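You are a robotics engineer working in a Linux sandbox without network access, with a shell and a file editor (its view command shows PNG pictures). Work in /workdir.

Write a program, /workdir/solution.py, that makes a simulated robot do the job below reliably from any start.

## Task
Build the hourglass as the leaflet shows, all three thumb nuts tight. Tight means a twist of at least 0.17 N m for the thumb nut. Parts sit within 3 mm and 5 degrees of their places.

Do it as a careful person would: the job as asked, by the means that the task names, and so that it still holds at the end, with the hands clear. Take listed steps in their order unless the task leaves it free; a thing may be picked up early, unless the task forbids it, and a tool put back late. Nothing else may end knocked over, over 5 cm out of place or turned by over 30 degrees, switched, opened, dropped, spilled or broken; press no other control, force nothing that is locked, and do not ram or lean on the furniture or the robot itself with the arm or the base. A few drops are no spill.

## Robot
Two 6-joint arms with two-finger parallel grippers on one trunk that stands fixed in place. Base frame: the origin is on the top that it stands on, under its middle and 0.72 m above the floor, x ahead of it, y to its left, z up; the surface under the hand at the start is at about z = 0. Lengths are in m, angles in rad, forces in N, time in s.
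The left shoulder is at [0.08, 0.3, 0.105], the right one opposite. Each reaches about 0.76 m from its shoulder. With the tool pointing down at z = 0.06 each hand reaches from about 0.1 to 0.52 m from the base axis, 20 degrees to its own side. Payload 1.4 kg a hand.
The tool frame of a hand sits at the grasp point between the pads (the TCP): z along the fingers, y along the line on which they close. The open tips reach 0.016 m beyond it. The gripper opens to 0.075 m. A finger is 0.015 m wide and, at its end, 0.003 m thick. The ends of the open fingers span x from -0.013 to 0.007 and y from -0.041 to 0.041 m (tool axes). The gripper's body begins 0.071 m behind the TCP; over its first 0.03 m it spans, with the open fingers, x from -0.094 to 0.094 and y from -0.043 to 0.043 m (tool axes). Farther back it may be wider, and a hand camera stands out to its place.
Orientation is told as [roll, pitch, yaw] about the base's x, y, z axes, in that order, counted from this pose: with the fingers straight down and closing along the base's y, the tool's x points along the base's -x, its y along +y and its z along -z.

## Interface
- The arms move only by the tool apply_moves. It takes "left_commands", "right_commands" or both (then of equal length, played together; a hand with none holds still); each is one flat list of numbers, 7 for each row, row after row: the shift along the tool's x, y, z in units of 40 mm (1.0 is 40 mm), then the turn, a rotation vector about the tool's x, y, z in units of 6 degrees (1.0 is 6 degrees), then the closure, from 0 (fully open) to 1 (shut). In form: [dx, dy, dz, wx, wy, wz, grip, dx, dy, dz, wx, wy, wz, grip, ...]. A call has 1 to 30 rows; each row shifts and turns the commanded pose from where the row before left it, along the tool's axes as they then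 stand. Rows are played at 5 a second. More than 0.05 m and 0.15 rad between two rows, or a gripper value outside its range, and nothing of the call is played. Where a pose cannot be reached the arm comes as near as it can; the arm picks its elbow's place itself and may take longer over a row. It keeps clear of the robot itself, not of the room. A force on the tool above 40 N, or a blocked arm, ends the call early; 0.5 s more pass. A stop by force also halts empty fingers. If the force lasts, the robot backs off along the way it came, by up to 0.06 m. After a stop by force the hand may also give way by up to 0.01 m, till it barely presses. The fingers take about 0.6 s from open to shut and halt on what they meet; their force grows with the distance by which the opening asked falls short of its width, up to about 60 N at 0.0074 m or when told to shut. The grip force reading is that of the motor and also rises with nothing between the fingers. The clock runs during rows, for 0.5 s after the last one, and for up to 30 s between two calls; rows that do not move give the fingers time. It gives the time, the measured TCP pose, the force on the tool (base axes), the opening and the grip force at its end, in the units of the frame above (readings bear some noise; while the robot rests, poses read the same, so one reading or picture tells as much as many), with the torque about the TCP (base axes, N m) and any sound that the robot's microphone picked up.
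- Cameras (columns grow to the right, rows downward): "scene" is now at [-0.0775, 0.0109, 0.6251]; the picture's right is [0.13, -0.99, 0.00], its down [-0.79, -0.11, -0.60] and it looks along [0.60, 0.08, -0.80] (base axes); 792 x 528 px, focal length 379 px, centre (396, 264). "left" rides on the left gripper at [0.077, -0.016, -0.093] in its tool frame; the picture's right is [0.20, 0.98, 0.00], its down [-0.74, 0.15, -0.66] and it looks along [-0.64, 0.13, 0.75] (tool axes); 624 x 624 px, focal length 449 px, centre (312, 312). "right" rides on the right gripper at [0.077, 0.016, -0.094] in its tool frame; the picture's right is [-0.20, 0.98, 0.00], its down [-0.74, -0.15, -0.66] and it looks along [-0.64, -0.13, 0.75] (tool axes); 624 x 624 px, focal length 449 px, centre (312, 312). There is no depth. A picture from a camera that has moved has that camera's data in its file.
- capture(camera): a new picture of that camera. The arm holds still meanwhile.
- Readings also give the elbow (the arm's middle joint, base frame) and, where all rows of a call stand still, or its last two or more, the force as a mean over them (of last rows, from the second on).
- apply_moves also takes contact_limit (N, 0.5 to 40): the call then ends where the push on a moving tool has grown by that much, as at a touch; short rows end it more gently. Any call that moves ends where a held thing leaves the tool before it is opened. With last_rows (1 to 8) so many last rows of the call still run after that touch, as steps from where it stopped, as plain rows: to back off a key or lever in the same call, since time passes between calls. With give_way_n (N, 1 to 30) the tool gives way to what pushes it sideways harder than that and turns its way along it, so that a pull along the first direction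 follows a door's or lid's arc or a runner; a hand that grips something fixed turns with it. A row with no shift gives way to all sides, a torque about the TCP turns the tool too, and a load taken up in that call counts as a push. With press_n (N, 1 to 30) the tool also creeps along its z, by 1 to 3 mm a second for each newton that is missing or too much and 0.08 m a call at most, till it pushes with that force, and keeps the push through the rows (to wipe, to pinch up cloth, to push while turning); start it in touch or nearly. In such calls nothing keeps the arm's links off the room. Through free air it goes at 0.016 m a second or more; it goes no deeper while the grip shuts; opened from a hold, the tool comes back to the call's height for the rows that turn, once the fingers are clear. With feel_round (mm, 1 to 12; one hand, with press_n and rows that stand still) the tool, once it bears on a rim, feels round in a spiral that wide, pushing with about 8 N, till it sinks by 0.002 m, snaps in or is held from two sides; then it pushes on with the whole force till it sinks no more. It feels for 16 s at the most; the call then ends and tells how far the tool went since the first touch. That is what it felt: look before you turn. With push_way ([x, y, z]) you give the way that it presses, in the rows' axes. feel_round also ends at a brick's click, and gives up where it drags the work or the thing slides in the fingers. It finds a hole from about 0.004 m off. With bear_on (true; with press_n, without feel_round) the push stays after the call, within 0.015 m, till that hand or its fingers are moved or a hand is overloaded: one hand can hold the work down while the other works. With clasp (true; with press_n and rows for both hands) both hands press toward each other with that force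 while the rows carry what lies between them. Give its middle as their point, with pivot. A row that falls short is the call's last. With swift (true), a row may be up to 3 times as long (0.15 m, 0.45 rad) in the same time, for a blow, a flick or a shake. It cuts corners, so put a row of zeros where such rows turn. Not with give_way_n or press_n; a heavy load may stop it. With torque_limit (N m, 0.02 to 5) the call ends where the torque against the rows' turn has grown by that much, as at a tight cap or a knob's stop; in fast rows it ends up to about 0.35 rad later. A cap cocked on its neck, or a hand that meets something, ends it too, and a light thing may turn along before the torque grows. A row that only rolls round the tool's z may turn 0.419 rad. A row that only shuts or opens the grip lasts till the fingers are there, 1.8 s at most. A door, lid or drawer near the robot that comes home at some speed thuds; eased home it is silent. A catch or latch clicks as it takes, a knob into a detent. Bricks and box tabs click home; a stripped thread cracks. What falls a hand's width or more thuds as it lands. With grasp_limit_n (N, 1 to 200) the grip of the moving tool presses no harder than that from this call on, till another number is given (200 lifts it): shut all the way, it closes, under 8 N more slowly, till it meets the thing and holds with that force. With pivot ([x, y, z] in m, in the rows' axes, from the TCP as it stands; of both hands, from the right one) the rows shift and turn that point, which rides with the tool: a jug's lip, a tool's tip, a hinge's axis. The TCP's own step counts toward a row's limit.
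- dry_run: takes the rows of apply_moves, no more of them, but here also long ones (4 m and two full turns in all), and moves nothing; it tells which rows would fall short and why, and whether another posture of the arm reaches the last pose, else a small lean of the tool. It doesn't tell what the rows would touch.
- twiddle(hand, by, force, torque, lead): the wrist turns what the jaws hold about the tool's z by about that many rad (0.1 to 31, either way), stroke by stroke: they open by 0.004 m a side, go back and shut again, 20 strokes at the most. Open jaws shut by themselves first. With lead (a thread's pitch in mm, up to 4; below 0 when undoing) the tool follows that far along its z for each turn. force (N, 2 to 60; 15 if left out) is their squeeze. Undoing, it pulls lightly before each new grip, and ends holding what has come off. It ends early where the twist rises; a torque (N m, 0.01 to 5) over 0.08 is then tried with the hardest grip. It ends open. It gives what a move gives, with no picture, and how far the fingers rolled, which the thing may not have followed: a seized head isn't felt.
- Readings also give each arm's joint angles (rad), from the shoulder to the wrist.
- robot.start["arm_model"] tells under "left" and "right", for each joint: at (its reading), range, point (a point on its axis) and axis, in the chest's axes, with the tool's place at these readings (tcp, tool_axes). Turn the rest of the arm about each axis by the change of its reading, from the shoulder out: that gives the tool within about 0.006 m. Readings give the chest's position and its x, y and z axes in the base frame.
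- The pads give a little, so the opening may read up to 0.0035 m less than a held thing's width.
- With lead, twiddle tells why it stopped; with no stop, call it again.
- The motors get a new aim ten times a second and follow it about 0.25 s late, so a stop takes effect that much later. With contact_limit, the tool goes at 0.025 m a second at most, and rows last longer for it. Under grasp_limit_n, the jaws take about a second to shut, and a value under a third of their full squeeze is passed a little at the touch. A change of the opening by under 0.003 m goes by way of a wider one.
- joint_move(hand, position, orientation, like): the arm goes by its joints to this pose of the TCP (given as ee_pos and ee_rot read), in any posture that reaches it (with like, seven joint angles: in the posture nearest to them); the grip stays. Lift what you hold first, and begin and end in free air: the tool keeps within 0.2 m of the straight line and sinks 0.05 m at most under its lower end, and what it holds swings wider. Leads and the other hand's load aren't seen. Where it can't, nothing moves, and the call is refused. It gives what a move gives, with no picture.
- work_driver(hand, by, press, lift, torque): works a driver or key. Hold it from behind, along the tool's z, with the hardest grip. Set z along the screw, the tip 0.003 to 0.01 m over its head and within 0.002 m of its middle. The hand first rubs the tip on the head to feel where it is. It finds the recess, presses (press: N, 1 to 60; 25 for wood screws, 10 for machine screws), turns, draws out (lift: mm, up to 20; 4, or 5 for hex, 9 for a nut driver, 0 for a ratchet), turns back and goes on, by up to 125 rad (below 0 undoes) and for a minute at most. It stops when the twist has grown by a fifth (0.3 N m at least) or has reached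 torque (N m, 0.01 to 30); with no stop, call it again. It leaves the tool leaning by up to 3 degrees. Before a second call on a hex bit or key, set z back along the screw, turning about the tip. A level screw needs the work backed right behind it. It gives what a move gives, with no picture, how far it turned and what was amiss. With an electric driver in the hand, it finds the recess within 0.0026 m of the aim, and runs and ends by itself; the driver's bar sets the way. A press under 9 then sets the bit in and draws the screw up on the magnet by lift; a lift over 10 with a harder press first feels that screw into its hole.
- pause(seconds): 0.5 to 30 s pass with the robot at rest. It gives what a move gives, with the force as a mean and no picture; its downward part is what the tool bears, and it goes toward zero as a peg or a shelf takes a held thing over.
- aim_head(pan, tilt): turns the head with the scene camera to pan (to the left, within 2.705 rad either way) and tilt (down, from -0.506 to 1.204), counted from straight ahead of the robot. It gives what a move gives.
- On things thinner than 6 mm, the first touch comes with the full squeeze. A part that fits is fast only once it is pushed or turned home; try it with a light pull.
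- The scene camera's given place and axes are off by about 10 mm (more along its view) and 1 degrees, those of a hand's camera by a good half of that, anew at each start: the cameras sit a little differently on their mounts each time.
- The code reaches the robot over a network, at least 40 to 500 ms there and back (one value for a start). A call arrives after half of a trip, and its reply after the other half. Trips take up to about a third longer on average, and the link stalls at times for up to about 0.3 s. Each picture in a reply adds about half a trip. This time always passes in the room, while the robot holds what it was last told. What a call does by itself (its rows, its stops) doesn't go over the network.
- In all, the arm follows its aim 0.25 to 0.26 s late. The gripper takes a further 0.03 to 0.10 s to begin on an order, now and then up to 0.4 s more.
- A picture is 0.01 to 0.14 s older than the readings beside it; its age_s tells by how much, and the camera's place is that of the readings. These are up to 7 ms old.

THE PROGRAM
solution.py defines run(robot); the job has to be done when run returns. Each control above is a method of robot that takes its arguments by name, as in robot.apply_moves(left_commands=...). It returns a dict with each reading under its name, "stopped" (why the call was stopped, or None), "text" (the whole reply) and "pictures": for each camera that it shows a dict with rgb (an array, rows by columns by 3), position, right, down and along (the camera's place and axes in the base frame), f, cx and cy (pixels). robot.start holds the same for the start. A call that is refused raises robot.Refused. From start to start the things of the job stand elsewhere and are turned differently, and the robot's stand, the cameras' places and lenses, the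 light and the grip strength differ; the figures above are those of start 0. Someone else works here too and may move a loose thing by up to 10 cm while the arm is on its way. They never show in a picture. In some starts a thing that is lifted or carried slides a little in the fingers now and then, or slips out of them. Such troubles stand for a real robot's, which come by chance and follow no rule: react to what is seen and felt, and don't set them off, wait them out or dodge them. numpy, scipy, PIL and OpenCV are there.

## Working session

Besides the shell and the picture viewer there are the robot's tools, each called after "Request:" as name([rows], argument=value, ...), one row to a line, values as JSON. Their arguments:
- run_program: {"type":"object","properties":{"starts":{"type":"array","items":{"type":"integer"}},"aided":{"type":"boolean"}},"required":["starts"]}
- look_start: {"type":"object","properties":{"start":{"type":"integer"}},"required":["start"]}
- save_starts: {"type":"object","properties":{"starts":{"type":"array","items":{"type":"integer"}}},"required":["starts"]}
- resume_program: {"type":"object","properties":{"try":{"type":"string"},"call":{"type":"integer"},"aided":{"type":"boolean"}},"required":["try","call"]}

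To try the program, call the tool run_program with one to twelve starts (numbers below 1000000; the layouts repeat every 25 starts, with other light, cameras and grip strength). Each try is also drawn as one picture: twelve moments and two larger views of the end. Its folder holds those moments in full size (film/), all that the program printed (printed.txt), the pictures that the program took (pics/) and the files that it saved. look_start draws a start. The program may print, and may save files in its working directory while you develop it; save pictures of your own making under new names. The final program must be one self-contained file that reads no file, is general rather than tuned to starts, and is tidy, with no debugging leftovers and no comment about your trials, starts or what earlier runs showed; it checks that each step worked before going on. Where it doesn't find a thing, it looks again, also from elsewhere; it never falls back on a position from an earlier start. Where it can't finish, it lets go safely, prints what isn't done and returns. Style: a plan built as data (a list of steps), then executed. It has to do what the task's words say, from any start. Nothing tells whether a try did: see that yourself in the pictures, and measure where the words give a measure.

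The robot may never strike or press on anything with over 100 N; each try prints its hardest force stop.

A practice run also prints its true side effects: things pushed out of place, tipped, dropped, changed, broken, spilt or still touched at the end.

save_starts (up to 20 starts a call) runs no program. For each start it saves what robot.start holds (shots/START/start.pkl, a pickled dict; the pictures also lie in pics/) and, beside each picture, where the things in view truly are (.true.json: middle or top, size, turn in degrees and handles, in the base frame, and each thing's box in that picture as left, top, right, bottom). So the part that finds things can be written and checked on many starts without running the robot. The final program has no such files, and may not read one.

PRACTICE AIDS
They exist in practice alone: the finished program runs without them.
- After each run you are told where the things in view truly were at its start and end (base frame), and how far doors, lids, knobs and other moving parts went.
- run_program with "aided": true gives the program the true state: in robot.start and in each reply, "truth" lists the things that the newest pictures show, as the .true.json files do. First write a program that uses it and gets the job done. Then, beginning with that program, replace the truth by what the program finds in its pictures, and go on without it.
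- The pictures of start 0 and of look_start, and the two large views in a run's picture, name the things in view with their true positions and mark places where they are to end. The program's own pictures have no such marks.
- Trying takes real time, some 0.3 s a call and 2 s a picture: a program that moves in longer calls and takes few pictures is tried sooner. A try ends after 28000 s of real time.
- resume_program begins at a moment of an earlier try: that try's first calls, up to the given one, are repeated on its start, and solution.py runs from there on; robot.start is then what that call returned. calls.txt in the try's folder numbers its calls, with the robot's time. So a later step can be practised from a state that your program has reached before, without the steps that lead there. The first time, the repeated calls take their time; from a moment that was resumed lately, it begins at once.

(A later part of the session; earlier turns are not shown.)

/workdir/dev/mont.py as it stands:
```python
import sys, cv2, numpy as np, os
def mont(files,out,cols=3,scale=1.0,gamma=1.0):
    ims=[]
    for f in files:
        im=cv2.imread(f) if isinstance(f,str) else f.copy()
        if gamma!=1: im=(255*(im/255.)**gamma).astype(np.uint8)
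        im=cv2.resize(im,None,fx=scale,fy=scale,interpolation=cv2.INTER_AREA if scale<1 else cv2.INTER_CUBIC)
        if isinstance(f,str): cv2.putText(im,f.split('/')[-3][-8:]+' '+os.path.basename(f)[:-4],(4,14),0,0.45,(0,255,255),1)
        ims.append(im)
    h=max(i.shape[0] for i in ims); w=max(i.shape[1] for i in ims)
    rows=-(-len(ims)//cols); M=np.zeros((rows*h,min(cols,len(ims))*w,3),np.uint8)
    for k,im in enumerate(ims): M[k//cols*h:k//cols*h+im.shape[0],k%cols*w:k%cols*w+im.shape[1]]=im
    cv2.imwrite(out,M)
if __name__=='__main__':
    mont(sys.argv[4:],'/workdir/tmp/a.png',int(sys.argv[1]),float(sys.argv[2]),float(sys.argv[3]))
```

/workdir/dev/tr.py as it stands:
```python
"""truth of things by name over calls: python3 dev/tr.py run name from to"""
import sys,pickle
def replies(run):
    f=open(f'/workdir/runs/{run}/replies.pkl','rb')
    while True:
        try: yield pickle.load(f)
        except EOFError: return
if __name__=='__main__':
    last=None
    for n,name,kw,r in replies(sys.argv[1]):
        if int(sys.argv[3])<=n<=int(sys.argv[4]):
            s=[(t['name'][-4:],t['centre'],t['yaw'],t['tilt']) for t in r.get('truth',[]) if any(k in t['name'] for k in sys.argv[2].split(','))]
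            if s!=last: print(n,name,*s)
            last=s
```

```bash
cd /workdir; cat src/82_motion* src/95_plan*; cat src/80_room*
```

```text
# ------------------------------------------------------------------ motion

FRICTION = np.array([0.006, 0.013, 0.014, 0.017, 0.013, 0.012])   # as a lag, rad
STIFFNESS = np.array([80, 80, 80, 10, 10, 10])
STEP_SCATTER = np.array([0.002, 0.0022, 0.0028, 0.0022, 0.002, 0.0013])
LEAST_STEP = 0.0015
ROW_UNITS = np.repeat([40 * MM, 6 * DEG], 3)
JOINT_SETS = np.array(list(itertools.product((False, True), repeat=6))[1:])
FAST, GENTLE, SLOW = 42 * MM, 22 * MM, 7 * MM   # for each row


class Mover:
    """Drives one arm. Its joints are soft and stick, so each is aimed beyond its goal."""

    def __init__(self, world, arm):
        self.world, self.robot, self.arm = world, world.robot, arm
        self.aims = arm.motors.copy()
        self.ways = np.zeros(6, int)                            # how each joint last moved
        self.lags = np.array([0 * FRICTION, FRICTION, -FRICTION])   # indexed by way
        self.closure = 1 - min(arm.gap / FULL_GAP, 1)
        self.reading = None
        self.calls = 0   # since the aims were last set outright

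    def room(self, gap=None, straddling=False):
        held = self.arm.held
        return Room(self.world, self.arm, gap or self.arm.gap, held and (held, held.local),
                    straddling=straddling)

    def play(self, aims, **options):
        """Sends the motors' aims, one for each row."""
        arm, steps = self.arm, [self.aims]
        for aim in aims:
            whole = twist_to(arm.tool_at(aim), arm.tool_at(steps[-1]))
            count = int(max(norm(whole[:3]) / 0.045, norm(whole[3:]) / 0.135)) + 1
            steps += list(np.linspace(steps[-1], aim, count + 1)[1:])
        for chunk in np.array_split(steps[1:], (len(steps) + 28) // 30):
            tools = arm.tool_at(np.vstack([self.aims, chunk]))
            rows = [[*twist_to(step, np.eye(4)) / ROW_UNITS, self.closure]
                    for step in inverse(tools[:-1]) @ tools[1:]]
            commands = {arm.side + "_commands": np.ravel(rows).tolist()}
            if sweep(self.aims, chunk).max() > 30 * MM or arm.guard_gaps(chunk).min() < 10 * MM:
                self.rehearse(commands, chunk)
            self.reading, self.aims = self.robot.apply_moves(**commands, **options), chunk[-1]
            for either in self.world.arms.values():
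                either.read(self.reading)
            self.calls += 1
            if self.reading["stopped"] or "out of reach" in self.reading["text"]:
                why = self.reading["stopped"] or "out of reach"
                self.aims = arm.motors.copy()
                self.restart()
                raise Stopped(f"the {arm.side} arm was stopped: {why}")

    def rehearse(self, commands, aims):
        """Asks the robot whether it can play these rows."""
        answer = self.robot.dry_run(**commands).get(self.arm.side + " hand would fall short")
        first = re.search(r"row (\d+)", str(answer))
        if first:
            arm = self.arm
            arm.barred.append(aims[int(first[1]) - 1] + arm.joints - arm.motors)
            raise Barred(f"the {arm.side} arm can't go the way that was planned")

    def restart(self):
        """Makes the place where the hand is its aim."""
        side, motors = self.arm.side, self.arm.solve(self.arm.told_pose(self.reading))[0]
        with contextlib.suppress(self.robot.Refused):
            self.arm.read(self.robot.joint_move(
                hand=side, position=list(self.reading[side + "_ee_pos"]),
                orientation=list(self.reading[side + "_ee_rot"]),
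                like=list(self.reading[side + "_joint angles"])))
            self.aims, self.ways, self.calls = motors, np.zeros(6, int), 0

    def refresh(self):
        """The sum of many rows drifts from the robot's own; a restart now and then ends that."""
        if self.calls > 30 and not self.is_laden():
            self.restart()

    def is_laden(self):
        return self.arm.held is not None and self.arm.held.shape.mass > 0.1

    def sag(self, joints):
        return self.arm.load_torques(joints) / STIFFNESS

    def lag(self):
        """How far each joint is aimed beyond where it is, apart from the load's weight."""
        return self.aims + self.sag(self.arm.joints) - self.arm.motors

    def twist(self):
        """The clockwise torque about the vertical that the hand is read to exert."""
        return self.reading[self.arm.side + "_ft_torque"][Z]

    def follow(self, postures, pace=GENTLE, free=True, **options):
        """Moves through true postures at a pace, or a pace for each posture."""
        postures = np.vstack([self.arm.joints, postures])
        lengths = np.r_[0, np.cumsum(norm(np.diff(postures, axis=0) * LEVERS) + 1e-9)]
        paces = np.broadcast_to(pace, len(postures) - 1)
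        aims, reached, moved, mark = [], postures[0], np.zeros(6, bool), 0.0
        before = self.arm.motors
        while mark < lengths[-1]:
            ahead = (lengths[1:] >= mark) & (lengths[:-1] <= mark + 50 * MM)
            mark += min(paces[ahead].min(), 10 * MM + mark, 3 * MM + 0.55 * (lengths[-1] - mark))
            joints = np.array([np.interp(mark, lengths, column) for column in postures.T])
            change = joints - reached
            going = (abs(change) > LEAST_STEP) | (moved & (change * self.ways > 0))
            self.ways = np.where(going, np.sign(change).astype(int), self.ways)
            reached, moved = np.where(going, joints, reached), moved | going
            aim = self.arm.motors_for(reached) + self.lags[self.ways, range(6)] - self.sag(reached)
            aims.append(np.clip(np.where(moved, aim, self.aims), LOWEST, HIGHEST))
        self.play(aims + aims[-1:], **options)
        if free:
            went = (self.arm.motors - before) * self.ways > LEAST_STEP
            self.learn_lags(self.ways * went, self.lag())

    def learn_lags(self, ways, lags):
        """Takes in how far short of their aims the joints stopped that went these ways."""
        lags = np.clip(lags, (ways - 1.2) * FRICTION, (ways + 1.2) * FRICTION)
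        self.lags[ways, range(6)] += 0.5 * (lags - self.lags[ways, range(6)])

    def travel(self, goal, gap=None):
        """Goes to a posture by a way that keeps clear of everything, with the jaws set so."""
        arm = self.arm
        gap = arm.gap if gap is None else gap
        widest = max(gap, arm.gap)
        if not arm.held and self.room(widest).clearance(arm.joints) < 6 * MM:
            self.withdraw(widest)
        if abs(gap - arm.gap) > 2 * MM:
            if self.room(widest).clearance(arm.joints) < 0:
                raise Trouble("there is no room to move the fingers")
            self.open_to(gap)
        self.refresh()
        fastest = GENTLE if self.is_laden() else FAST
        for _ in range(6):
            room = self.room()
            postures = room.route(arm.joints, goal)
            if postures is not None:
                with contextlib.suppress(Barred):
                    paces = np.clip(SLOW + 0.8 * room.clearance(postures), SLOW, fastest)
                    return self.follow(postures, paces)
            cramped = room.clearance(arm.joints) < 6 * MM
            if self.room().clearance(goal) < 0 or postures is None and not cramped:
                break
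            if cramped:
                self.withdraw()
        arm.barred.append(goal)
        raise Barred(f"there is no free way for the {arm.side} arm")

    def glide(self, tools, pace=GENTLE, free=True, **options):
        """Moves the tool along straight lines through these poses."""
        poses = [self.arm.pose]
        for tool in np.reshape(tools, (-1, 4, 4)):
            whole = twist_to(tool, poses[-1])
            count = int(norm(whole[:3]) / (15 * MM) + norm(whole[3:]) / 0.1) + 1
            poses += list(nudge(poses[-1], np.linspace(0, 1, count + 1)[1:, None] * whole))
        postures, spare = self.arm.solve(np.array(poses[1:]))
        if spare.min() < -0.01:
            raise Trouble("the hand can't go straight on from here")
        self.follow(postures, pace, free, **options)

    def withdraw(self, gap=None):
        """Draws the hand straight out of a tight spot, to where it has room for this gap."""
        back = -self.arm.pose[:3, 2]
        level = unit(back * [1, 1, 0])
        ways = unit(np.array([UP, back, UP + back, level + 0.2 * UP, level + UP]))
        lengths = np.arange(5, 200, 10) * MM
        tools = shift(*(ways[:, None] * lengths[:, None]).T).swapaxes(0, 1) @ self.arm.pose
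        postures, spare = self.arm.solve(tools)
        clear = self.room(straddling=True).clearance(postures)
        costs = np.cumsum(np.where(spare > 0.02, np.exp(-clear / (4 * MM)) + 0.1, np.inf), 1)
        costs += 30 * np.exp(-self.room(gap).clearance(postures) / (10 * MM))
        way, end = np.unravel_index(costs.argmin(), costs.shape)
        if np.isfinite(costs[way, end]):
            self.follow(postures[way, :end + 1], GENTLE * 0.7)

    def rise(self, height=0.29):
        """Lifts the hand straight up; it must lean outward to get so high."""
        start, postures = self.arm.pose, []
        outward = turn(Z, self.arm.joints[0])
        leans = outward @ turn(Y, -np.arange(0, 1.2, 0.01)) @ inverse(outward)
        for z in np.linspace(start[2, 3], height, 12)[1:]:
            tools = leans @ start
            tools[:, :3, 3] = *start[:2, 3], z
            joints, spare = self.arm.solve(tools)
            postures.append(joints[(spare > 0.04).argmax()])
        self.follow(np.array(postures))

    def settle(self, goal, point, scale, nudges=7):
        """Brings the tool to the goal by nudging as few joints as will do.

        The scale maps an error, as a twist about the point, to one that is small
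        enough below 1. Gives whether it became so. Between the nudges each joint is
        aimed where it is, so that its friction holds it.
        """
        arm, scale = self.arm, scale @ twist_about(point)
        for _ in range(nudges):
            error = scale @ twist_about(-arm.pose[:3, 3]) @ twist_to(goal, arm.pose)
            if norm(error) < 1:
                return True
            steps, before = self.best_steps(scale @ arm.twists, error), arm.motors
            ways, self.ways = np.sign(steps).astype(int), np.zeros(6, int)
            self.lags[0] = (self.lags[1] + self.lags[-1]) / 2
            wanted = before + steps - self.sag(arm.joints)
            push = wanted + self.lags[ways, range(6)]
            self.play(np.clip(4 * [push] + [wanted + self.lags[0]], LOWEST, HIGHEST))
            self.learn_lags(ways, push + self.sag(arm.joints) - arm.motors)
        return False

    @staticmethod
    def best_steps(effects, error):
        """Steps that undo the error, counting what each joint adds by stopping inexactly."""
        columns = effects * JOINT_SETS[:, None]
        rows = np.swapaxes(columns, 1, 2)
        steps = np.linalg.solve(rows @ columns + np.eye(6) / 0.05 ** 2, rows @ error[:, None])
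        left = error - (columns @ steps)[..., 0]
        scatter = STEP_SCATTER * norm(rows)
        return steps[(dot(left, left) + dot(scatter, scatter)).argmin(), :, 0]

    def shut(self, force):
        self.closure = 1.0
        self.play([self.aims] * 2, grasp_limit_n=force)

    def open_to(self, gap):
        self.closure = 1 - min(gap / FULL_GAP, 1)
        self.play([self.aims])


def tolerance(across, up, tilt, spin):
    """A scale for Mover.settle, from mm and degrees."""
    return np.diag(1 / doubt(across, up, tilt, spin))
# -------------------------------------------------------------------- plan

TRIES = 9


@dataclass
class Step:
    title: str
    skill: object
    seat: Seat = None


def for_each_rod(title, skill, shape, level):
    return [Step(f"{title} {rod + 1}", skill, on_rod(shape, rod, level)) for rod in range(3)]


PLAN = [
    Step("lift the hands clear", Builder.lift_hands),
    Step("find the parts", Builder.survey),
    Step("lay a cork ring in the foot's recess", Builder.slide_in,
         between_rods(CORK, RECESS_FLOOR, 5 * MM)),
    Step("stand the bulb in the ring", Builder.fit,
         between_rods(BULB, BULB_LEVEL, 11 * MM, mate=CORK)),
    Step("put the other cork ring on the bulb", Builder.fit,
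         from_above(CORK, 0, 0, UPPER_RING_LEVEL, 10 * MM, mate=BULB)),
    *for_each_rod("put a collar on rod", Builder.fit, COLLAR, FOOT_HEIGHT),
    *for_each_rod("put a column on rod", Builder.fit, COLUMN, COLUMN_LEVEL),
    Step("put the marble top on", Builder.cover,
         from_above(TOP, 0, 0, TOP_LEVEL, ROD_TOP - TOP_LEVEL)),
    *for_each_rod("screw a thumb nut onto rod", Builder.screw_on, NUT, NUT_LEVEL),
    *for_each_rod("tighten the thumb nut on rod", Builder.tighten, NUT, NUT_LEVEL),
]


def attempt(builder, step):
    """Does the step, again after a trouble; raises the last trouble if no try works."""
    for tries_left in reversed(range(TRIES)):
        try:
            return step.skill(builder, step.seat)
        except Trouble as trouble:
            if not tries_left:
                raise
            print(f"  {trouble}; trying again")
            with contextlib.suppress(Trouble):
                builder.recover(step.seat)


def run(robot):
    builder, pending = Builder(robot), list(PLAN)
    try:
        while pending:
            attempt(builder, pending[0])
            pending.pop(0)
        print("The hourglass is built.")
    except (Trouble, robot.Refused) as trouble:
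        print(f"Stopped: {trouble}. Not done: {'; '.join(step.title for step in pending)}.")
    builder.let_go()
# -------------------------------------------------------------------- room

AMPLE = 50 * MM
PADDING = {"link": 6 * MM, "palm": 0.0, "camera": 5 * MM, "finger": 0.0, "tip": 0.0}
DRAWN_IN = (-0.6, 1.7, 1.45, 0.0)   # from the shoulder to the wrist, for turning past a wall
HEAD_POLE = np.array([[0, 0, 0.02, 0.055], [-0.04, 0, 0.62, 0.08]]
                     + [[-0.03, 0, z, 0.045] for z in np.arange(0.08, 0.58, 0.04)])


def balls_of(shape, pose, padding=0.0):
    return np.c_[carry(pose, shape.balls[:, :3]), shape.balls[:, 3] + padding]


def gap_to_balls(body, poses, balls):
    """For each pose of a solid or a load, how far it is from the nearest ball."""
    gaps = np.full(len(poses), AMPLE)
    centres = carry(poses, body.centre[None])[:, 0]
    reach = body.radius + AMPLE + balls[:, 3]
    near = ((balls[:, :3] + reach[:, None] > centres.min(0))
            & (balls[:, :3] - reach[:, None] < centres.max(0))).all(1)
    balls, reach = balls[near], reach[near]
    squares = (dot(centres, centres)[:, None] - 2 * centres @ balls[:, :3].T
               + dot(balls[:, :3], balls[:, :3]))
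    i, j = np.nonzero(squares < reach ** 2)
    local = np.einsum("ki,kij->kj", balls[j, :3] - poses[i, :3, 3], poses[i, :3, :3])
    np.minimum.at(gaps, i, body.distance(local) - balls[j, 3])
    return gaps


class Room:
    """The room about one arm.

    The load is a (thing, pose in the tool) that the hand carries. The fingers may
    come up to the touched things; the fingertips and the load to the grazed ones.
    Only such a hand, or a straddling one, may have things between its open fingers;
    the other arm is taken to be parked meanwhile.
    """

    def __init__(self, world, arm, gap, load=None, touched=(), grazed=(), straddling=False):
        self.arm, self.wall = arm, world.wall()
        self.landing = bool(touched or grazed)
        self.parts = arm.body(gap)
        if load is not None:
            self.parts += [("load", TOOL, load[1], solid) for solid in load[0].shape.solids]
        elif not (straddling or self.landing) and gap > MM:
            between_fingers = Solid.box((-0.02, 0.007), (-gap / 2, gap / 2), (-0.07, 0.012))
            self.parts.append(("tip", TOOL, np.eye(4), between_fingers))
        fixed = [HEAD_POLE] + [other.balls(parked=self.landing)
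                               for other in world.arms.values() if other is not arm]
        fixed += [balls_of(thing.shape, thing.missed_at) for thing in world.things
                  if not thing.found and thing.missed_at is not None]
        things = {thing: balls_of(thing.shape, thing.pose, world.padding(thing))
                  for thing in world.found() if load is None or thing is not load[0]}
        spared = {"finger": touched, "tip": [*touched, *grazed], "load": grazed}
        self.balls = {name: np.vstack(fixed + [balls for thing, balls in things.items()
                                               if thing not in spared.get(name, ())])
                      for name in [*PADDING, "load"]}

    def clearance(self, joints):
        """For each posture, the least distance to anything; below 0 where it collides."""
        frames = link_frames(self.arm.base, joints.reshape(-1, 6))
        wrist_out = dot(frames[:, 4, :3, 3] - self.arm.base, frames[:, 0, :3, 0])
        least = np.minimum(self.arm.guard_gaps(joints.reshape(-1, 6) - self.arm.errors[0]),
                           np.minimum(AMPLE, wrist_out - 40 * MM))
        for posture in self.arm.barred:
            least = np.minimum(least, sweep(posture, joints.reshape(-1, 6)) - 25 * MM)
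        for name, link, local, solid in self.parts:
            poses = frames[:, link] @ local
            corners = carry(poses, solid.corners)
            gaps = [gap_to_balls(solid, poses, self.balls[name]),
                    (corners @ self.wall[:3] + self.wall[3]).min(1)]
            if link > 1:
                grazing = self.landing and name in ("tip", "load")
                gaps.append(corners[..., 2].min(1) + 12 * MM * grazing)
            least = np.minimum(least, np.min(gaps, 0) - PADDING.get(name, 0.0))
        return least.reshape(joints.shape[:-1])

    def route(self, start, goal):
        """Postures from the start to the goal, by way of raised postures where that is safer.

        Gives None if no free way is found.
        """
        ends = np.array([start, goal])
        floors = self.clearance(ends) - 1.5 * MM
        dice, costs = np.random.default_rng(len(self.arm.barred)), {}

        def leg(a, b):
            """The postures on a straight leg, their clearances, and which of them will do."""
            postures = between(a, b, 12 * MM)
            clear = self.clearance(postures)
            floor = (floors + 0.07 * sweep(ends, postures[:, None])).min(1)
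            return postures, clear, clear > np.minimum(floor, 5 * MM)

        def cost(corners):
            total = 0.0
            for a, b in zip(corners, corners[1:]):
                key = (a.tobytes(), b.tobytes())
                if key not in costs:
                    _, clear, free = leg(a, b)
                    risk = 1 + 40 * np.exp(-np.maximum(clear, 0) / (10 * MM))
                    costs[key] = risk.mean() * sweep(a, b) if free.all() else np.inf
                total += costs[key]
                if total >= best_cost:
                    break
            return total

        def raised(joints, angle):
            return np.clip(joints - [0, angle, 0, 0, 0, 0], LOWEST + 0.05, HIGHEST - 0.05)

        lifts = sorted(itertools.product((0, 0.2, 0.45, 0.8), repeat=2), key=sum)
        best, best_cost = None, np.inf
        for i, lift in zip(range(100), itertools.cycle(lifts)):
            vias = [raised(start, lift[0]), raised(goal, lift[1])]
            if i >= len(lifts):
                if best is not None and (i > 60 or best_cost < 0.3 + 4 * sweep(start, goal)):
                    break
                if i < 60 or i % 3:
                    vias.insert(1, raised(sum(vias) / 2 + 0.35 * dice.standard_normal(6), 0.2))
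                else:
                    vias[1:1] = [np.r_[via[0], DRAWN_IN, via[5]] for via in vias]
            corners = [start, *vias, goal]
            total = cost(corners)
            if total < best_cost:
                best, best_cost = corners, total
        if best is None:
            best = grow_trees(start, goal, leg, dice)
            if best is None:
                return None
            for _ in range(4 * len(best)):
                i, j = sorted(dice.integers(len(best), size=2))
                if j > i + 1 and cost([best[i], best[j]]) < cost(best[i:j + 1]):
                    best[i + 1:j] = []
        return np.vstack([between(a, b, 12 * MM) for a, b in zip(best, best[1:]) if (a != b).any()]
                         or [goal])


def grow_trees(start, goal, leg, dice):
    """Grows a tree of free ways from either end; gives the corners of the way where they meet."""
    trees = [[[start]], [[goal]]]
    for i in range(700):
        order = trees[::(-1) ** i]
        target = order[0][dice.integers(len(order[0]))][-1] + 0.5 * dice.standard_normal(6)
        target = np.clip(target, LOWEST + 0.08, HIGHEST - 0.08)
        for tree in order:
            way = tree[sweep(np.array([way[-1] for way in tree]), target).argmin()]
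            postures, _, free = leg(way[-1], target)
            count = len(free) if free.all() else free.argmin() - 1
            if count < 1:
                break
            target = postures[count - 1]
            tree.append(way + [target])
        else:
            if free.all():
                return trees[0][-1] + trees[1][-1][-2::-1]
    return None


LEVERS = np.array([0.42, 0.42, 0.4, 0.25, 0.2, 0.13])


def sweep(start, goal):
    """About how far the hand moves between two postures."""
    return norm((goal - start) * LEVERS)


def between(start, goal, step):
    count = int(sweep(start, goal) / step) + 1
    return np.linspace(start, goal, count + 1)[1:]
```

```bash
cd /workdir; cat src/40_vision*; sed -n 1,175p src/20_shapes.py
```

```text
# ------------------------------------------------------------------ vision
# In this section poses and twists are in the camera's frame.

TILE = 0.08
SURE = 0.78   # a share of the outline on edges that leaves no doubt
SCATTER = np.random.default_rng(0).standard_normal((2400, 6)).clip(-2.8, 2.8)
SCATTER[0] = 0
OPPONENTS = np.float32([[1, 0, -1], [-0.5, 1, -0.5], [1 / 3, 1 / 3, 1 / 3]])
EDGE_CHANNELS = np.float32([[0.7], [1.5], [1.0]]) * OPPONENTS


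def blur(image, sigma):
    return cv2.GaussianBlur(image, (0, 0), sigma)


class Picture:
    """A picture, with maps of where it has edges and where it has a tint."""

    def __init__(self, shot):
        self.rgb = blur(shot["rgb"].astype(np.float32), 0.7)
        self.size = np.array(self.rgb.shape[1::-1])
        self.focal = shot["f"]
        self.centre = np.array([shot["cx"], shot["cy"]]) - 0.5
        self.tone = cv2.transform(np.log(self.rgb + 8), OPPONENTS)
        self.table_tone = np.zeros(3)
        self.maps = {}

    def project(self, points):
        return self.centre + self.focal * points[..., :2] / np.maximum(points[..., 2:], 0.01)

    def shows(self, points, border=4):
        pixels = self.project(points)
        inside = (pixels > border) & (pixels < self.size - 1 - border)
        return inside.all(-1) & (points[..., 2] > 0.03)

    def grain(self, level):
        """Edge directions, as doubled angles so that a jumble averages to nothing."""
        if ("grain", level) not in self.maps:
            if level == 1:
                channels = cv2.transform(np.log(self.rgb + 25), EDGE_CHANNELS)
                dx, dy = (cv2.Sobel(channels, -1, i, 1 - i, scale=1 / 8) for i in (1, 0))
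                xx, yy, xy = (cv2.transform(a * b, np.ones((1, 3)))
                              for a, b in ((dx, dx), (dy, dy), (dx, dy)))
                field = np.dstack([xx - yy, 2 * xy]) / (xx + yy + 0.022 ** 2)[..., None]
                field = blur(field, 0.7)
            else:
                field = blur(self.grain(1), 0.8 * level) * np.float32(0.55 + 0.4 * level)
            self.maps["grain", level] = field
        return self.maps["grain", level]

    def tint(self, name):
        if name not in self.maps:
            mean, spread = TINTS[name]
            off = (self.tone - np.float32(self.table_tone + mean)) / np.float32(spread)
            self.maps[name] = np.exp(-0.5 * cv2.transform(off * off, np.ones((1, 3))))
        return self.maps[name]

    def lookup(self, image, x, y, z):
        """A map's values where these points appear."""
        scale, centre = np.float32(self.focal) / np.maximum(z, 0.01), np.float32(self.centre)
        return cv2.remap(image, x * scale + centre[0], y * scale + centre[1], cv2.INTER_NEAREST)

    def nearest_edges(self, pixels, normals, reach):
        """How far along each normal the best edge lies, and how strong it is."""
        steps = np.arange(-reach - 1.5, reach + 1.51, 0.5)
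        spots = (pixels[:, None] + steps[:, None] * normals[:, None]).astype(np.float32)
        colours = cv2.remap(self.rgb, spots[..., 0], spots[..., 1], cv2.INTER_LINEAR,
                            borderMode=cv2.BORDER_REPLICATE) @ EDGE_CHANNELS.T
        slope = norm(colours[:, 3:] - colours[:, :-3]) / 1.5
        before, peak, after = slope[:, :-2], slope[:, 1:-1], slope[:, 2:]
        where = steps[2:-3] + 0.25
        strength = np.minimum(peak / (colours[:, 2:-3, 2] + 25) / 0.08, 1)
        strength = strength * ((peak > before) & (peak >= after) & (strength > 0.15))
        best = (np.arange(len(pixels)),
                (strength * np.exp(-0.8 * (where / reach) ** 2)).argmax(1))
        bend = np.minimum(before[best] - 2 * peak[best] + after[best], -1e-6)
        between = np.clip(0.25 * (before[best] - after[best]) / bend, -0.25, 0.25)
        return where[best[1]] + between, strength[best]


@dataclass
class Sighting:
    """A shape fitted to a picture."""
    pose: np.ndarray
    shown: float = 0.0        # share of the outline that the camera could see
    support: float = 0.0      # share of that which lies on edges
    tint: float = 0.0         # how well the colour fits
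    points: int = 0           # how many points of the outline were fitted
    information: np.ndarray = None
    pull: np.ndarray = None
    middle: np.ndarray = None   # of the points that were fitted

    def convincing(self, shape, strictly=False):
        least_tint = -1 if shape in (FOOT, TOP, BULB) else 0.1
        support = self.support + 0.2 * self.tint * (shape is PLANT)
        if strictly:
            return self.shown > 0.45 and self.tint > least_tint and support > 0.55
        enough = self.shown > 0.25 or self.points >= 14 and support > SURE
        return enough and (self.tint > least_tint or support > SURE) and support > 0.5

    def plausible(self):
        """Whether it will do as a glimpse of something that is expected right there."""
        return self.points >= 25 and self.support > 0.55

    def softened(self, sigmas):
        """Its pose, information and pull, allowing for errors that the picture can't show."""
        root = twist_about(self.pose[:3, 3] - self.middle) * sigmas
        soften = np.linalg.inv(np.eye(6) + self.information @ root @ root.T)
        return self.pose, soften @ self.information, soften @ self.pull

    def surprise(self, pose, covariance):
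        """The squared number of deviations by which it differs from the expected pose."""
        values, vectors = np.linalg.eigh(self.information)
        root = (vectors * np.sqrt(np.maximum(values, 0))).T
        misfit = root @ twist_to(self.pose, pose)
        return misfit @ np.linalg.solve(np.eye(6) + root @ covariance @ root.T, misfit)


class Silhouette:
    """The outline of several things as it is seen from one place; it serves as a shape."""

    tint, spacing = "brass", 4 * MM

    def __init__(self, outlines, pose):
        points, across, border = map(np.concatenate, zip(*outlines))
        self.lines = carry(inverse(pose), points), across @ pose[:3, :3], border

    def outline(self, _):
        return self.lines

    def patches(self, _):
        return np.zeros((0, 3))


class Matcher:
    """Fits one shape to one picture, leaving out what the screens hide."""

    def __init__(self, picture, shape, screens=()):
        self.picture, self.shape, self.screens = picture, shape, screens

    def visible(self, points):
        shown = self.picture.shows(points)
        if not shown.any():
            return shown
        rays = unit(points)
        middle = unit(rays[shown].mean(0))
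        cone = np.arccos(min(1, (rays[shown] @ middle).min()))
        for solid, into, centre, margin in self.screens:
            width = np.arcsin(min(1, (solid.radius + margin) / norm(centre)))
            if width > 1.5 or np.arccos(min(1, unit(centre) @ middle)) < cone + width:
                ends = carry(into, points - (2.5 * MM + 1.5 * margin) * rays)
                shown &= ~solid.crosses(into[:3, 3], ends, margin)
        return shown

    def outline(self, pose):
        """The visible outline: points, normals across it, border marks, visible share."""
        points, across, border = self.shape.outline(inverse(pose)[:3, 3])
        points, across = carry(pose, points), across @ pose[:3, :3].T
        shown = self.visible(points)
        return points[shown], across[shown], border[shown], shown.sum() / max(len(shown), 1)

    def sensitivity(self, pose, points, across):
        """Pixels that each outline point moves along its normal for a twist."""
        scale = self.picture.focal / (points[:, 2] * norm(across[:, :2]))
        return scale[:, None] * np.c_[across, cross(points - pose[:3, 3], across)]

    def agreement(self, pose, moves, level):
        """For each move of the shape, how well the edges and how well the colours agree."""
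        points, across, border, _ = self.outline(pose)
        if len(points) < 6:
            return np.zeros((2, len(moves)))
        rows = np.float32(moves[:, :3]).transpose(1, 0, 2).reshape(-1, 4)

        def read(image, spots):
            moved = rows @ np.float32([*spots.T, np.ones(len(spots))])
            return self.picture.lookup(image, *moved.reshape(3, len(moves), -1))

        some = slice(None, None, 1 + len(points) // 70)
        doubled = 2 * heading(across[some])
        directions = np.float32([np.cos(doubled), np.sin(doubled)]).T.ravel()
        grain = read(self.picture.grain(level), points[some]).reshape(len(moves), -1)
        edges = grain @ directions / len(doubled)

        patches = carry(pose, self.shape.patches(inverse(pose)[:3, 3]))
        patches = patches[self.visible(patches)]
        if len(patches) < 3 or not border.any():
            return edges, np.zeros(len(moves))
        tint = self.picture.tint(self.shape.tint)
        halo = (points + across * 4 * points[:, 2:] / self.picture.focal)[border]
        return edges, (read(tint, patches).mean(1)
                       - 0.5 * read(tint, halo[::1 + len(halo) // 20]).mean(1))

    def search(self, pose, covariance):
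        """A few twists, of those that the covariance allows, that agree best; coarse to fine."""
        points, across, _, _ = self.outline(pose)
        values, vectors = np.linalg.eigh(covariance)
        root = vectors * np.sqrt(np.maximum(values, 0))
        _, spread, axes = np.linalg.svd(self.sensitivity(pose, points, across) @ root,
                                        full_matrices=False)
        spread, root = spread / np.sqrt(len(points)) + 1e-9, root @ axes.T
        if spread[0] < 0.7:
            return np.zeros((1, 6))
        level = next((n for n in (1, 2, 4) if np.maximum(1, 3 * spread / n).prod() < 2400), 8)
        count = int(np.clip(4 * np.maximum(1, 3 * spread / level).prod(), 200, 2400))
        tries = 1.2 * SCATTER[:count] * (spread > 0.4)
        for level in (n for n in (8, 4, 2, 1, 1) if n <= level):
            edges, tint = self.agreement(pose, nudge(pose, tries @ root.T) @ inverse(pose), level)
            order = np.argsort(0.008 * dot(tries, tries) - edges - 0.5 * tint)
            kept = tries[order[:1]]
            for other in tries[order[1:60]]:
                if len(kept) < 8 and norm((kept - other) * spread).min() > level:
                    kept = np.vstack([kept, other])
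            jitter = SCATTER[:600 // len(kept)] * np.minimum(0.7, 0.6 * level / spread)
            tries = (kept[:, None] + jitter * (spread > 0.4)).reshape(-1, 6)
        return kept[:4] @ root.T

    def fit(self, pose, covariance):
        """Finds the shape near the pose."""
        best = Sighting(pose)
        for twist in self.search(pose, covariance) if len(self.outline(pose)[0]) >= 8 else ():
            best = max(best, self.refine(pose, covariance, twist), key=lambda s: s.support)
            if best.support > SURE:
                break
        return best

    def refine(self, pose, covariance, twist):
        """Draws the outline onto the nearest edges."""
        swell, reach = 0.0, 4.0
        for _ in range(14):
            fitted = nudge(pose, twist)
            points, across, border, shown = self.outline(fitted)
            if len(points) < 8:
                return Sighting(pose)
            normals = unit(across[:, :2])
            pixels = self.picture.project(points) + swell * border[:, None] * normals
            offsets, strength = self.picture.nearest_edges(pixels, normals, reach)
            spacing = self.shape.spacing * self.picture.focal / points[:, 2]
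            weights = (strength * np.minimum(1, spacing / 4) / 0.6 ** 2
                       / (1 + (offsets / (0.4 * reach)) ** 2) ** 2)
            weights *= min(1, 130 / (weights.sum() + 1e-9))
            # Blur makes outlines look a little fatter or thinner: one more unknown.
            rows = np.c_[self.sensitivity(fitted, points, across), border]
            normal, pull = rows.T @ (weights[:, None] * rows), rows.T @ (weights * offsets)
            stiffness, swelling = normal[6, 6] + 0.25 ** -2, pull[6] - swell * 0.25 ** -2
            information = normal[:6, :6] - np.outer(normal[6, :6], normal[6, :6]) / stiffness
            pull = pull[:6] - normal[6, :6] * swelling / stiffness
            step = np.linalg.solve(np.eye(6) + covariance @ information, covariance @ pull - twist)
            twist, swell = twist + step, swell + (swelling - normal[6, :6] @ step) / stiffness
            if abs(rows[:, :6] @ step).max() < 0.15 * reach:
                if reach < 2:
                    break
                reach -= 1.25
        edges, tint = self.agreement(fitted, np.eye(4)[None], 1)
        close = np.minimum(1, 2.5 * strength) * (abs(offsets) < 0.9)
        return Sighting(fitted, shown, (close.mean() + edges[0]) / 2, tint[0], len(points),
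                        information, pull, points.mean(0))

    def scan(self, table, rests, tiles, size, level):
        """Slides resting poses over tiles of the table; gives (score, pose, rest), best first."""
        found = []
        tint = self.picture.tint(self.shape.tint)
        reach = size / 2 + self.shape.radius
        block = np.array(list(itertools.product((-reach, reach), (-reach, reach), (0, 0.05))))
        for tile in tiles:
            corners = carry(table, block + [*tile, 0])
            pixels = self.picture.project(corners).clip(0, self.picture.size).astype(int)
            (left, top), (right, bottom) = pixels.min(0), pixels.max(0)
            if size >= TILE and (tint[top:bottom, left:right] > 0.4).sum() < 12:
                continue
            count = int(size * self.picture.focal / max(corners[:, 2].mean(), 0.2) / level) + 2
            grid = np.array(list(itertools.product(np.linspace(-size, size, count) / 2, repeat=2)))
            moves = shift(*table[:3, :2] @ grid.T)
            for rest in rests:
                pose = table @ shift(*tile) @ rest.pose
                scores = sum(self.agreement(pose, moves, level))
                for _ in range(2):
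                    best = scores.argmax()
                    found.append((scores[best], moves[best] @ pose, rest))
                    scores[norm(grid - grid[best]) < 0.02] = -1
        return sorted(found, key=lambda entry: -entry[0])
# ------------------------------------------------------------------ shapes
# A part's frame lies in the middle of its underside, with z along its axis.

FOOT_HEIGHT = 18 * MM
RECESS_FLOOR, BULB_LEVEL = 13 * MM, 14 * MM
ROD_TOP = 184 * MM
RODS = 51 * MM * circle(3)[:, :2]
COLUMN_LEVEL, TOP_LEVEL, NUT_LEVEL = 43 * MM, 161 * MM, 173 * MM
NUT_START = 179 * MM   # where a nut rests before its thread takes
UPPER_RING_LEVEL = 155 * MM
BOARD_HEIGHT = 8 * MM

# Colours against the table's, as (warmth, greenness, lightness): mean, spread.
TINTS = {
    "brass": ((0.95, 0.21, -0.5), (0.40, 0.08, 0.7)),
    "cork": ((0.58, 0.03, -0.25), (0.15, 0.05, 0.5)),
    "walnut": ((0.62, -0.04, -1.1), (0.22, 0.06, 0.45)),
    "black": ((0.12, 0.0, -1.7), (0.22, 0.08, 0.55)),
    "marble": ((0.01, 0.0, 0.3), (0.08, 0.04, 0.25)),
    "wood": ((0.42, 0.02, -0.05), (0.13, 0.04, 0.45)),
    "paper": ((0.16, 0.01, 0.15), (0.08, 0.04, 0.35)),
    "leaf": ((0.25, 0.45, -0.7), (0.35, 0.2, 0.7)),
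    "sand": ((0.0, 0.0, -0.55), (0.12, 0.04, 0.3)),
}


class Shape:
    """What a kind of thing looks like and how much room it takes."""

    def __init__(self, name, height, radius, tint, spacing, mass=0.0):
        self.name, self.height, self.radius = name, height, radius
        self.tint, self.spacing, self.mass = tint, spacing, mass
        self.edges = np.zeros((0, 4, 3))  # point, tangent, normals of the two faces
        self.crisp = np.zeros(0, bool)    # which edges show against the shape itself
        self.glass = None                 # the (radius, z) profile of a body of glass
        self.flanks = np.zeros((0, 6))    # axis x, y, radius, z, normal's radial and z part
        self.skin = np.zeros((0, 2, 3))   # point and normal where it shows its tint
        self.balls = np.zeros((0, 4))     # centre and radius
        self.solids = []

    def lathe(self, profile, at=(0, 0), tinted=True, spacing=None):
        """Adds a round surface. The (radius, z) profile in mm runs out, up and in."""
        spacing = spacing or self.spacing
        profile = np.array(profile, float) * MM
        steps = np.diff(profile, axis=0)
        normals = unit(steps[:, ::-1] * [1, -1])
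        for start, step, normal in zip(profile, steps, normals):
            count = max(1, round(norm(step) / spacing))
            rings = start + step * (np.arange(count)[:, None] + 0.5) / count
            if normal[0] > 0.05:
                flanks = [[*at, *ring, *normal] for ring in rings]
                self.flanks = np.vstack([self.flanks, flanks])
            if tinted and normal[0] > -0.5:
                for radius, z in rings[count // 4::2]:
                    out = circle(8)
                    skin = np.stack([out * radius + [*at, z], out * normal[0] + UP * normal[1]], 1)
                    self.skin = np.vstack([self.skin, skin])
        for (radius, z), before, after in zip(profile[1:], normals, normals[1:]):
            bend = before[0] * after[1] - before[1] * after[0]
            if bend > 0.1:
                if min(before[0], after[0]) < -0.5:
                    before = after = max(before, after, key=lambda normal: normal[0])
                self.rim(radius, z, before, after, at, spacing, bend > 0.8)
        return self

    def add_edges(self, edges, crisp=True):
        self.edges = np.vstack([self.edges, edges])
        self.crisp = np.r_[self.crisp, np.full(len(edges), crisp)]
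        return self

    def rim(self, radius, z, before, after, at, spacing, crisp=True):
        out = circle(max(10, round(2 * np.pi * radius / spacing)))
        faces = [out * normal[0] + UP * normal[1] for normal in (before, after)]
        return self.add_edges(np.stack([out * radius + [*at, z], cross(UP, out), *faces], 1), crisp)

    def line(self, start, end, face, other_face):
        count = max(1, round(norm(end - start) / self.spacing))
        edges = [[start + (end - start) * (i + 0.5) / count, unit(end - start), face, other_face]
                 for i in range(count)]
        return self.add_edges(edges)

    def sheet(self, corner, across, along):
        """Adds a flat rectangle whose front is the side of across x along."""
        front = unit(cross(across, along))
        corners = corner + np.array([0 * across, across, across + along, along])
        for start, end in zip(corners, np.roll(corners, -1, 0)):
            self.line(start, end, front, -unit(cross(front, end - start)))
        spots = itertools.product(np.linspace(0.06, 0.94, 5), repeat=2)
        self.skin = np.array([[corner + a * across + b * along, front] for a, b in spots])
        self.solids.append(Solid(np.vstack([corners, corners - 2 * MM * front])))
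        return self

    def add_balls(self, centres, radius):
        centres = np.reshape(centres, (-1, 3))
        self.balls = np.vstack([self.balls, np.c_[centres, np.full(len(centres), radius)]])
        return self

    def pillar(self, radius, low, high, at=(0, 0)):
        """Takes up the room of an upright cylinder."""
        self.solids.append(Solid.prism([(radius, low), (radius, high)], at,
                                       16 if radius > 0.03 else 8))
        size = min(radius, (high - low) / 2)
        if size > 0.7 * radius:
            count = int((high - low) / max(radius, 5 * MM)) + 1
            heights = np.linspace(low + 0.7 * size, high - 0.7 * size, count)
            return self.add_balls([[*at, z] for z in heights], radius)
        for ring in np.arange(radius - size, 0.01, -3 * size):
            self.add_balls(circle(int(4.5 * ring / size)) * ring + [*at, low + size], size)
        return self

    def outline(self, eye):
        """Points of the outline seen from the eye, with the normals that lie across it.

        The third result marks the points that border on the background.
        """
        points, tangents, faces = self.edges[:, 0], self.edges[:, 1], self.edges[:, 2:]
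        rays = unit(eye - points)
        facing = dot(faces, rays[:, None])
        across = unit(cross(rays, tangents))
        across *= np.where(dot(across, faces.sum(1)) < 0, -1, 1)[:, None]
        border = facing.min(1) < 0
        shown = np.where(self.crisp, facing.max(1) > 0.12, border & (facing.max(1) > 0))

        axis, (radius, z, outward, upward) = self.flanks[:, :2], self.flanks[:, 2:].T
        away = eye[:2] - axis
        cosine = (radius - upward / outward * (eye[2] - z)) / (norm(away) + 1e-9)
        grazed = np.tile(abs(cosine) < 0.97, 2)
        half = np.arccos(np.clip(cosine, -1, 1))
        angles = (heading(away) + np.array([half, -half])).reshape(2, -1, 1)
        out = np.concatenate([np.cos(angles), np.sin(angles), 0 * angles], -1)
        limbs = (out * radius[:, None] + np.c_[axis, z]).reshape(-1, 3)
        normals = (out * outward[:, None] + UP * upward[:, None]).reshape(-1, 3)
        points = np.vstack([points[shown], limbs[grazed]])
        kept = slice(None) if self.glass is None else ~self.against_glass(eye, points)
        return (points[kept], np.vstack([across[shown], normals[grazed]])[kept],
                np.r_[border[shown], np.ones(grazed.sum(), bool)][kept])

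    def against_glass(self, eye, points):
        """Which points have the glass body in front of or behind them."""
        spots = points + np.linspace(-0.12, 0.12, 41)[:, None, None] * unit(eye - points)
        radii = np.interp(spots[..., 2], *self.glass.T[::-1], left=0, right=0)
        return (norm(spots[..., :2]) < radii - 0.5 * MM).any(0)

    def patches(self, eye):
        """Points that show the tint to the eye."""
        points, normals = self.skin[:, 0], self.skin[:, 1]
        points = points[dot(normals, unit(eye - points)) > 0.45]
        return points[::1 + len(points) // 30]


def tube(name, radius, bore, height, tint, spacing, mass):
    shape = Shape(name, height * MM, radius * MM, tint, spacing * MM, mass)
    shape.lathe([(bore, 1), (bore, 0), (radius, 0), (radius, height), (bore, height),
                 (bore, height - 1)])
    return shape.pillar(radius * MM, 0, height * MM)


def make_foot():
    shape = Shape("marble foot", ROD_TOP, 67 * MM, "brass", 7 * MM, 0.9)
    shape.lathe([(67, 0), (67, 18), (21, 18), (21, 13)], tinted=False)
    shape.pillar(67 * MM, 0, FOOT_HEIGHT)
    for rod in RODS:
        shape.lathe([(2.5, 20), (2.5, 146)], rod)
        shape.lathe([(2.5, 146), (2.5, 184), (0, 184)], rod, spacing=3.5 * MM)
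        shape.pillar(2.5 * MM, FOOT_HEIGHT, ROD_TOP, rod)
    return shape


def make_top():
    shape = Shape("marble top", 12 * MM, 67 * MM, "brass", 6 * MM, 0.45)
    shape.lathe([(60, 0), (67, 0), (67, 12), (15.5, 12), (15.5, 10)], tinted=False)
    for rod in RODS:
        shape.lathe([(5.7, 12), (3.5, 12)], rod)
        shape.rim(5.7 * MM, 12 * MM, (0, 1), (0, 1), rod, 3 * MM)
    return shape.pillar(67 * MM, 0, 12 * MM)
```

```bash
cd /workdir; cat dev/st.py dev/zoom.py dev/ed.py; grep -n "tight" runs/028_start*/trace.txt | cut -c1-150 | awk -F: '{print}' | head -70
```

```text
import sys, glob; sys.path.insert(0,'/workdir/dev')
import harness, numpy as np, cv2
from tr import replies
hg=harness.load(path=None)
def state(run,n,take=False):
    """world before look n, with its picture taken in but nothing observed"""
    w,eye,shot,things=harness.undump(hg,f'/workdir/runs/{run}/st/{n:04d}.pkl'); shot['rgb']=cv2.imread(f'/workdir/runs/{run}/st/{n:04d}.png')[:,:,::-1].copy()
    if take: w.take_in(eye,shot,things)
    else:
        o=w.observe; w.observe=lambda *a:None; w.take_in(eye,shot,things); del w.observe
    return w
def truth(run,n):
    T=[]
    for k,name,kw,r in replies(run):
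        if k>n: break
        T=r.get('truth',T)
    return T
"""python3 dev/zoom.py run:n:shapeName ... -> tmp/a.png (raw and overlay crops about the held or named thing)"""
import sys; sys.path.insert(0,'/workdir/dev')
from st import *; from hg import *
from mont import mont
def crop(run,n,name,S=420):
    w=state(run,n,True); raw=cv2.imread(f'/workdir/runs/{run}/st/{n:04d}.png')
    ts=[t for t in w.found() if name in t.shape.name]; t=min(ts,key=lambda t:norm(t.middle-w.arms['left' if w.eye=='scene' else w.eye].pose[:3,3]))
    P=w.picture.project(w.matcher(t.shape,t).outline(t.pose_in(w.camera))[0]); c=(P.min(0)+P.max(0))/2; h=max(np.ptp(P,axis=0))*.6+6; s=S/2/h
    M=np.array([[s,0,S/2-s*c[0]],[0,s,S/2-s*c[1]]]); im=cv2.warpAffine(raw,M,(S,S),flags=cv2.INTER_CUBIC); im=(255*(im/255.)**.7).astype(np.uint8); ov=im.copy()
    for q in P@M[:,:2].T+M[:,2]: cv2.circle(ov,tuple(int(x*8) for x in q),10,(0,255,0) if w.sees(t) else (0,0,255),-1,cv2.LINE_AA,3)
    return im,ov
if __name__=='__main__':
    L=[crop(a.split(':')[0],int(a.split(':')[1]),a.split(':')[2]) for a in sys.argv[1:]]
    mont([l[0] for l in L]+[l[1] for l in L],'/workdir/tmp/a.png',len(L))
import glob
def sub(p,a,b):
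    p=glob.glob('/workdir/src/'+p+'*')[0]; s=open(p).read(); assert s.count(a)==1,(p,s.count(a),a); open(p,'w').write(s.replace(a,b))
def cut(p,a,z,b):
    """replace from the start of a up to (not including) z"""
    p=glob.glob('/workdir/src/'+p+'*')[0]; s=open(p).read(); assert s.count(a)==1,(p,s.count(a),a); i=s.index(a); j=s.index(z,i+1) if z else len(s); open(p,'w').write(s[:i]+b+s[j:])
runs/028_start29/trace.txt:1408:1514 2413.4 PRINT Stopped: no thumb nut can be taken as it lies. Not done: screw a thumb nut onto rod 3; tighten the t
runs/028_start35/trace.txt:1249:1516 2598.2 === step 15 tighten the thumb nut on rod 1
runs/028_start35/trace.txt:1250:1516 2598.2 tighten nut
runs/028_start35/trace.txt:1259:1525 2615.2  tight 0.38 0.21 0.7389 [-0.063 -2.409  0.807 -0.217  0.162  0.319]
runs/028_start35/trace.txt:1262:1528 2620.4  tight 0.55 0.59 -1.172 [-0.067 -1.928  0.337 -0.19   0.203  0.427]
runs/028_start35/trace.txt:1268:1532 2625.5 === step 16 tighten the thumb nut on rod 2
runs/028_start35/trace.txt:1269:1532 2625.5 tighten nut
runs/028_start35/trace.txt:1278:1541 2640.7  tight 0.39 0.22 0.2927 [ 0.085 -1.855  0.98  -0.213  0.185  0.452]
runs/028_start35/trace.txt:1281:1544 2646.3  tight 0.61 0.66 -1.055 [ 0.084 -1.179  0.208 -0.217  0.144  0.545]
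runs/028_start35/trace.txt:1287:1548 2651.0 === step 17 tighten the thumb nut on rod 3
runs/028_start35/trace.txt:1288:1548 2651.0 tighten nut
runs/028_start35/trace.txt:1297:1560 2672.3  tight 0.34 0.17 0.02658 [-0.121 -2.775  1.571 -0.317  0.155  0.395]
runs/028_start35/trace.txt:1300:1565 2681.0  tight 0.49 0.49 0.09881 [ 0.081 -2.322  0.565 -0.198  0.187  0.427]
runs/028_start36/trace.txt:1584:2001 3269.6 PRINT Stopped: the thumb nut can't be made out in the fingers. Not done: screw a thumb nut onto rod 2; scr
runs/028_start39/trace.txt:1704:1886 3130.9 PRINT Stopped: no thumb nut can be taken as it lies. Not done: screw a thumb nut onto rod 3; tighten the t
runs/028_start42/trace.txt:1705:2082 3249.3 === step 15 tighten the thumb nut on rod 1
runs/028_start42/trace.txt:1706:2082 3249.3 tighten nut
runs/028_start42/trace.txt:1715:2092 3264.1  tight 0.23 0.06 0.8184 [ 0.491 -1.561  1.095 -0.14   0.202  0.276]
runs/028_start42/trace.txt:1718:2095 3268.7  tight 0.45 0.34 0.6714 [ 0.448 -1.173  0.639 -0.076  0.225  0.462]
runs/028_start42/trace.txt:1724:2099 3272.8 === step 16 tighten the thumb nut on rod 2
runs/028_start42/trace.txt:1725:2099 3272.8 tighten nut
runs/028_start42/trace.txt:1734:2109 3288.1  tight 0.25 0.08 -0.3755 [ 0.188 -1.553  0.941 -0.176  0.152  0.364]
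runs/028_start42/trace.txt:1737:2112 3292.8  tight 0.41 0.32 -1.134 [ 0.323 -1.782  1.219 -0.195  0.189  0.43 ]
runs/028_start42/trace.txt:1743:2116 3297.2 === step 17 tighten the thumb nut on rod 3
runs/028_start42/trace.txt:1744:2116 3297.2 tighten nut
runs/028_start42/trace.txt:1753:2126 3312.1  tight 0.42 0.25 -0.354 [ 0.144 -1.564  0.777 -0.149  0.22   0.43 ]
runs/028_start42/trace.txt:1756:2129 3316.9  tight 0.4 0.48 -0.2803 [ 0.139 -1.761  0.921 -0.121  0.206  0.418]
runs/028_start45/trace.txt:1140:1277 2114.8 === step 15 tighten the thumb nut on rod 1
runs/028_start45/trace.txt:1141:1277 2114.8 tighten nut
runs/028_start45/trace.txt:1150:1287 2129.7  tight 0.37 0.2 1.082 [ 0.205 -1.08   1.363 -0.187  0.177  0.36 ]
runs/028_start45/trace.txt:1153:1290 2134.0  tight 0.58 0.61 0.5082 [ 0.132 -1.316  1.547 -0.203  0.156  0.55 ]
runs/028_start45/trace.txt:1159:1294 2138.5 === step 16 tighten the thumb nut on rod 2
runs/028_start45/trace.txt:1160:1294 2138.5 tighten nut
runs/028_start45/trace.txt:1169:1303 2152.3  tight 0.45 0.28 -0.4577 [ 0.022 -1.487  1.518 -0.261  0.201  0.447]
runs/028_start45/trace.txt:1175:1307 2156.5 === step 17 tighten the thumb nut on rod 3
runs/028_start45/trace.txt:1176:1307 2156.5 tighten nut
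runs/028_start45/trace.txt:1185:1316 2171.9  tight 0.3 0.13 -0.5217 [ 0.159 -1.55   2.425 -0.332  0.173  0.453]
runs/028_start45/trace.txt:1188:1319 2177.3  tight 0.37 0.33 0.08362 [ 0.177 -1.428  2.105 -0.287  0.201  0.527]
runs/028_start47/trace.txt:1313:1405 2406.9 === step 15 tighten the thumb nut on rod 1
runs/028_start47/trace.txt:1314:1405 2406.9 tighten nut
runs/028_start47/trace.txt:1323:1414 2420.2  tight 0.38 0.21 -0.009716 [ 0.507 -1.159  1.112 -0.284  0.217  0.505]
runs/028_start47/trace.txt:1326:1417 2424.6  tight 0.36 0.4 -4.715 [ 0.814 -0.649  0.84  -0.224  0.103  0.393]
runs/028_start47/trace.txt:1332:1421 2429.2 === step 16 tighten the thumb nut on rod 2
runs/028_start47/trace.txt:1333:1421 2429.2 tighten nut
runs/028_start47/trace.txt:1342:1430 2442.8  tight 0.33 0.16 0.1085 [ 0.71  -0.447  1.102 -0.209  0.193  0.366]
runs/028_start47/trace.txt:1345:1433 2448.4  tight 0.4 0.39 -2.075 [ 1.092 -0.615  1.552 -0.313  0.308  0.679]
runs/028_start47/trace.txt:1351:1437 2453.2 === step 17 tighten the thumb nut on rod 3
runs/028_start47/trace.txt:1352:1437 2453.2 tighten nut
runs/028_start47/trace.txt:1361:1448 2469.5  tight 0.43 0.26 -0.343 [ 0.492 -0.479  0.83  -0.318  0.174  0.462]
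runs/028_start49/trace.txt:1604:1804 3465.2 === step 15 tighten the thumb nut on rod 1
runs/028_start49/trace.txt:1605:1804 3465.2 tighten nut
runs/028_start49/trace.txt:1614:1817 3494.6  tight 0.17 0 -0.8078 [ 0.569 -2.66   2.575 -0.358  0.174  0.376]
runs/028_start49/trace.txt:1617:1822 3504.7  tight 0.49 0.32 -0.7412 [ 0.941 -2.431  1.452 -0.237  0.283  0.488]
runs/028_start49/trace.txt:1623:1826 3511.6 === step 16 tighten the thumb nut on rod 2
runs/028_start49/trace.txt:1624:1826 3511.6 tighten nut
runs/028_start49/trace.txt:1633:1838 3536.2  tight 0.41 0.24 -0.09451 [ 0.666 -2.865  2.792 -0.475  0.251  0.475]
runs/028_start49/trace.txt:1636:1843 3546.5  tight 0.44 0.51 -4.851 [ 1.381 -2.705  2.196 -0.357  0.227  0.416]
runs/028_start49/trace.txt:1642:1847 3551.6 === step 17 tighten the thumb nut on rod 3
runs/028_start49/trace.txt:1643:1847 3551.6 tighten nut
runs/028_start49/trace.txt:1652:1856 3569.6  tight 0.32 0.15 0.1665 [ 0.837 -2.86   3.181 -0.461  0.258  0.435]
runs/028_start49/trace.txt:1655:1859 3575.9  tight 0.53 0.51 -0.437 [ 0.912 -3.459  3.909 -0.576  0.283  0.613]
runs/028_start50/trace.txt:1498:1729 2549.8 PRINT Stopped: no thumb nut can be taken as it lies. Not done: screw a thumb nut onto rod 3; tighten the t
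runs/028_start53/trace.txt:1366:1548 2519.2 === step 15 tighten the thumb nut on rod 1
runs/028_start53/trace.txt:1367:1548 2519.2 tighten nut
runs/028_start53/trace.txt:1377:1558 2536.4  tight 0.28 0.11 -0.3139 [-0.063 -1.807  1.688 -0.18   0.233  0.298]
runs/028_start53/trace.txt:1380:1561 2541.6  tight 0.37 0.31 -0.4414 [ 0.133 -1.489  1.117 -0.089  0.265  0.451]
runs/028_start53/trace.txt:1386:1565 2545.9 === step 16 tighten the thumb nut on rod 2
runs/028_start53/trace.txt:1387:1565 2545.9 tighten nut
runs/028_start53/trace.txt:1396:1576 2563.4  tight 0.35 0.18 -0.09933 [ 0.142 -1.689  1.287 -0.259  0.176  0.359]
runs/028_start53/trace.txt:1399:1579 2568.2  tight 0.5 0.51 -0.8103 [-0.011 -1.731  1.463 -0.276  0.171  0.466]
```

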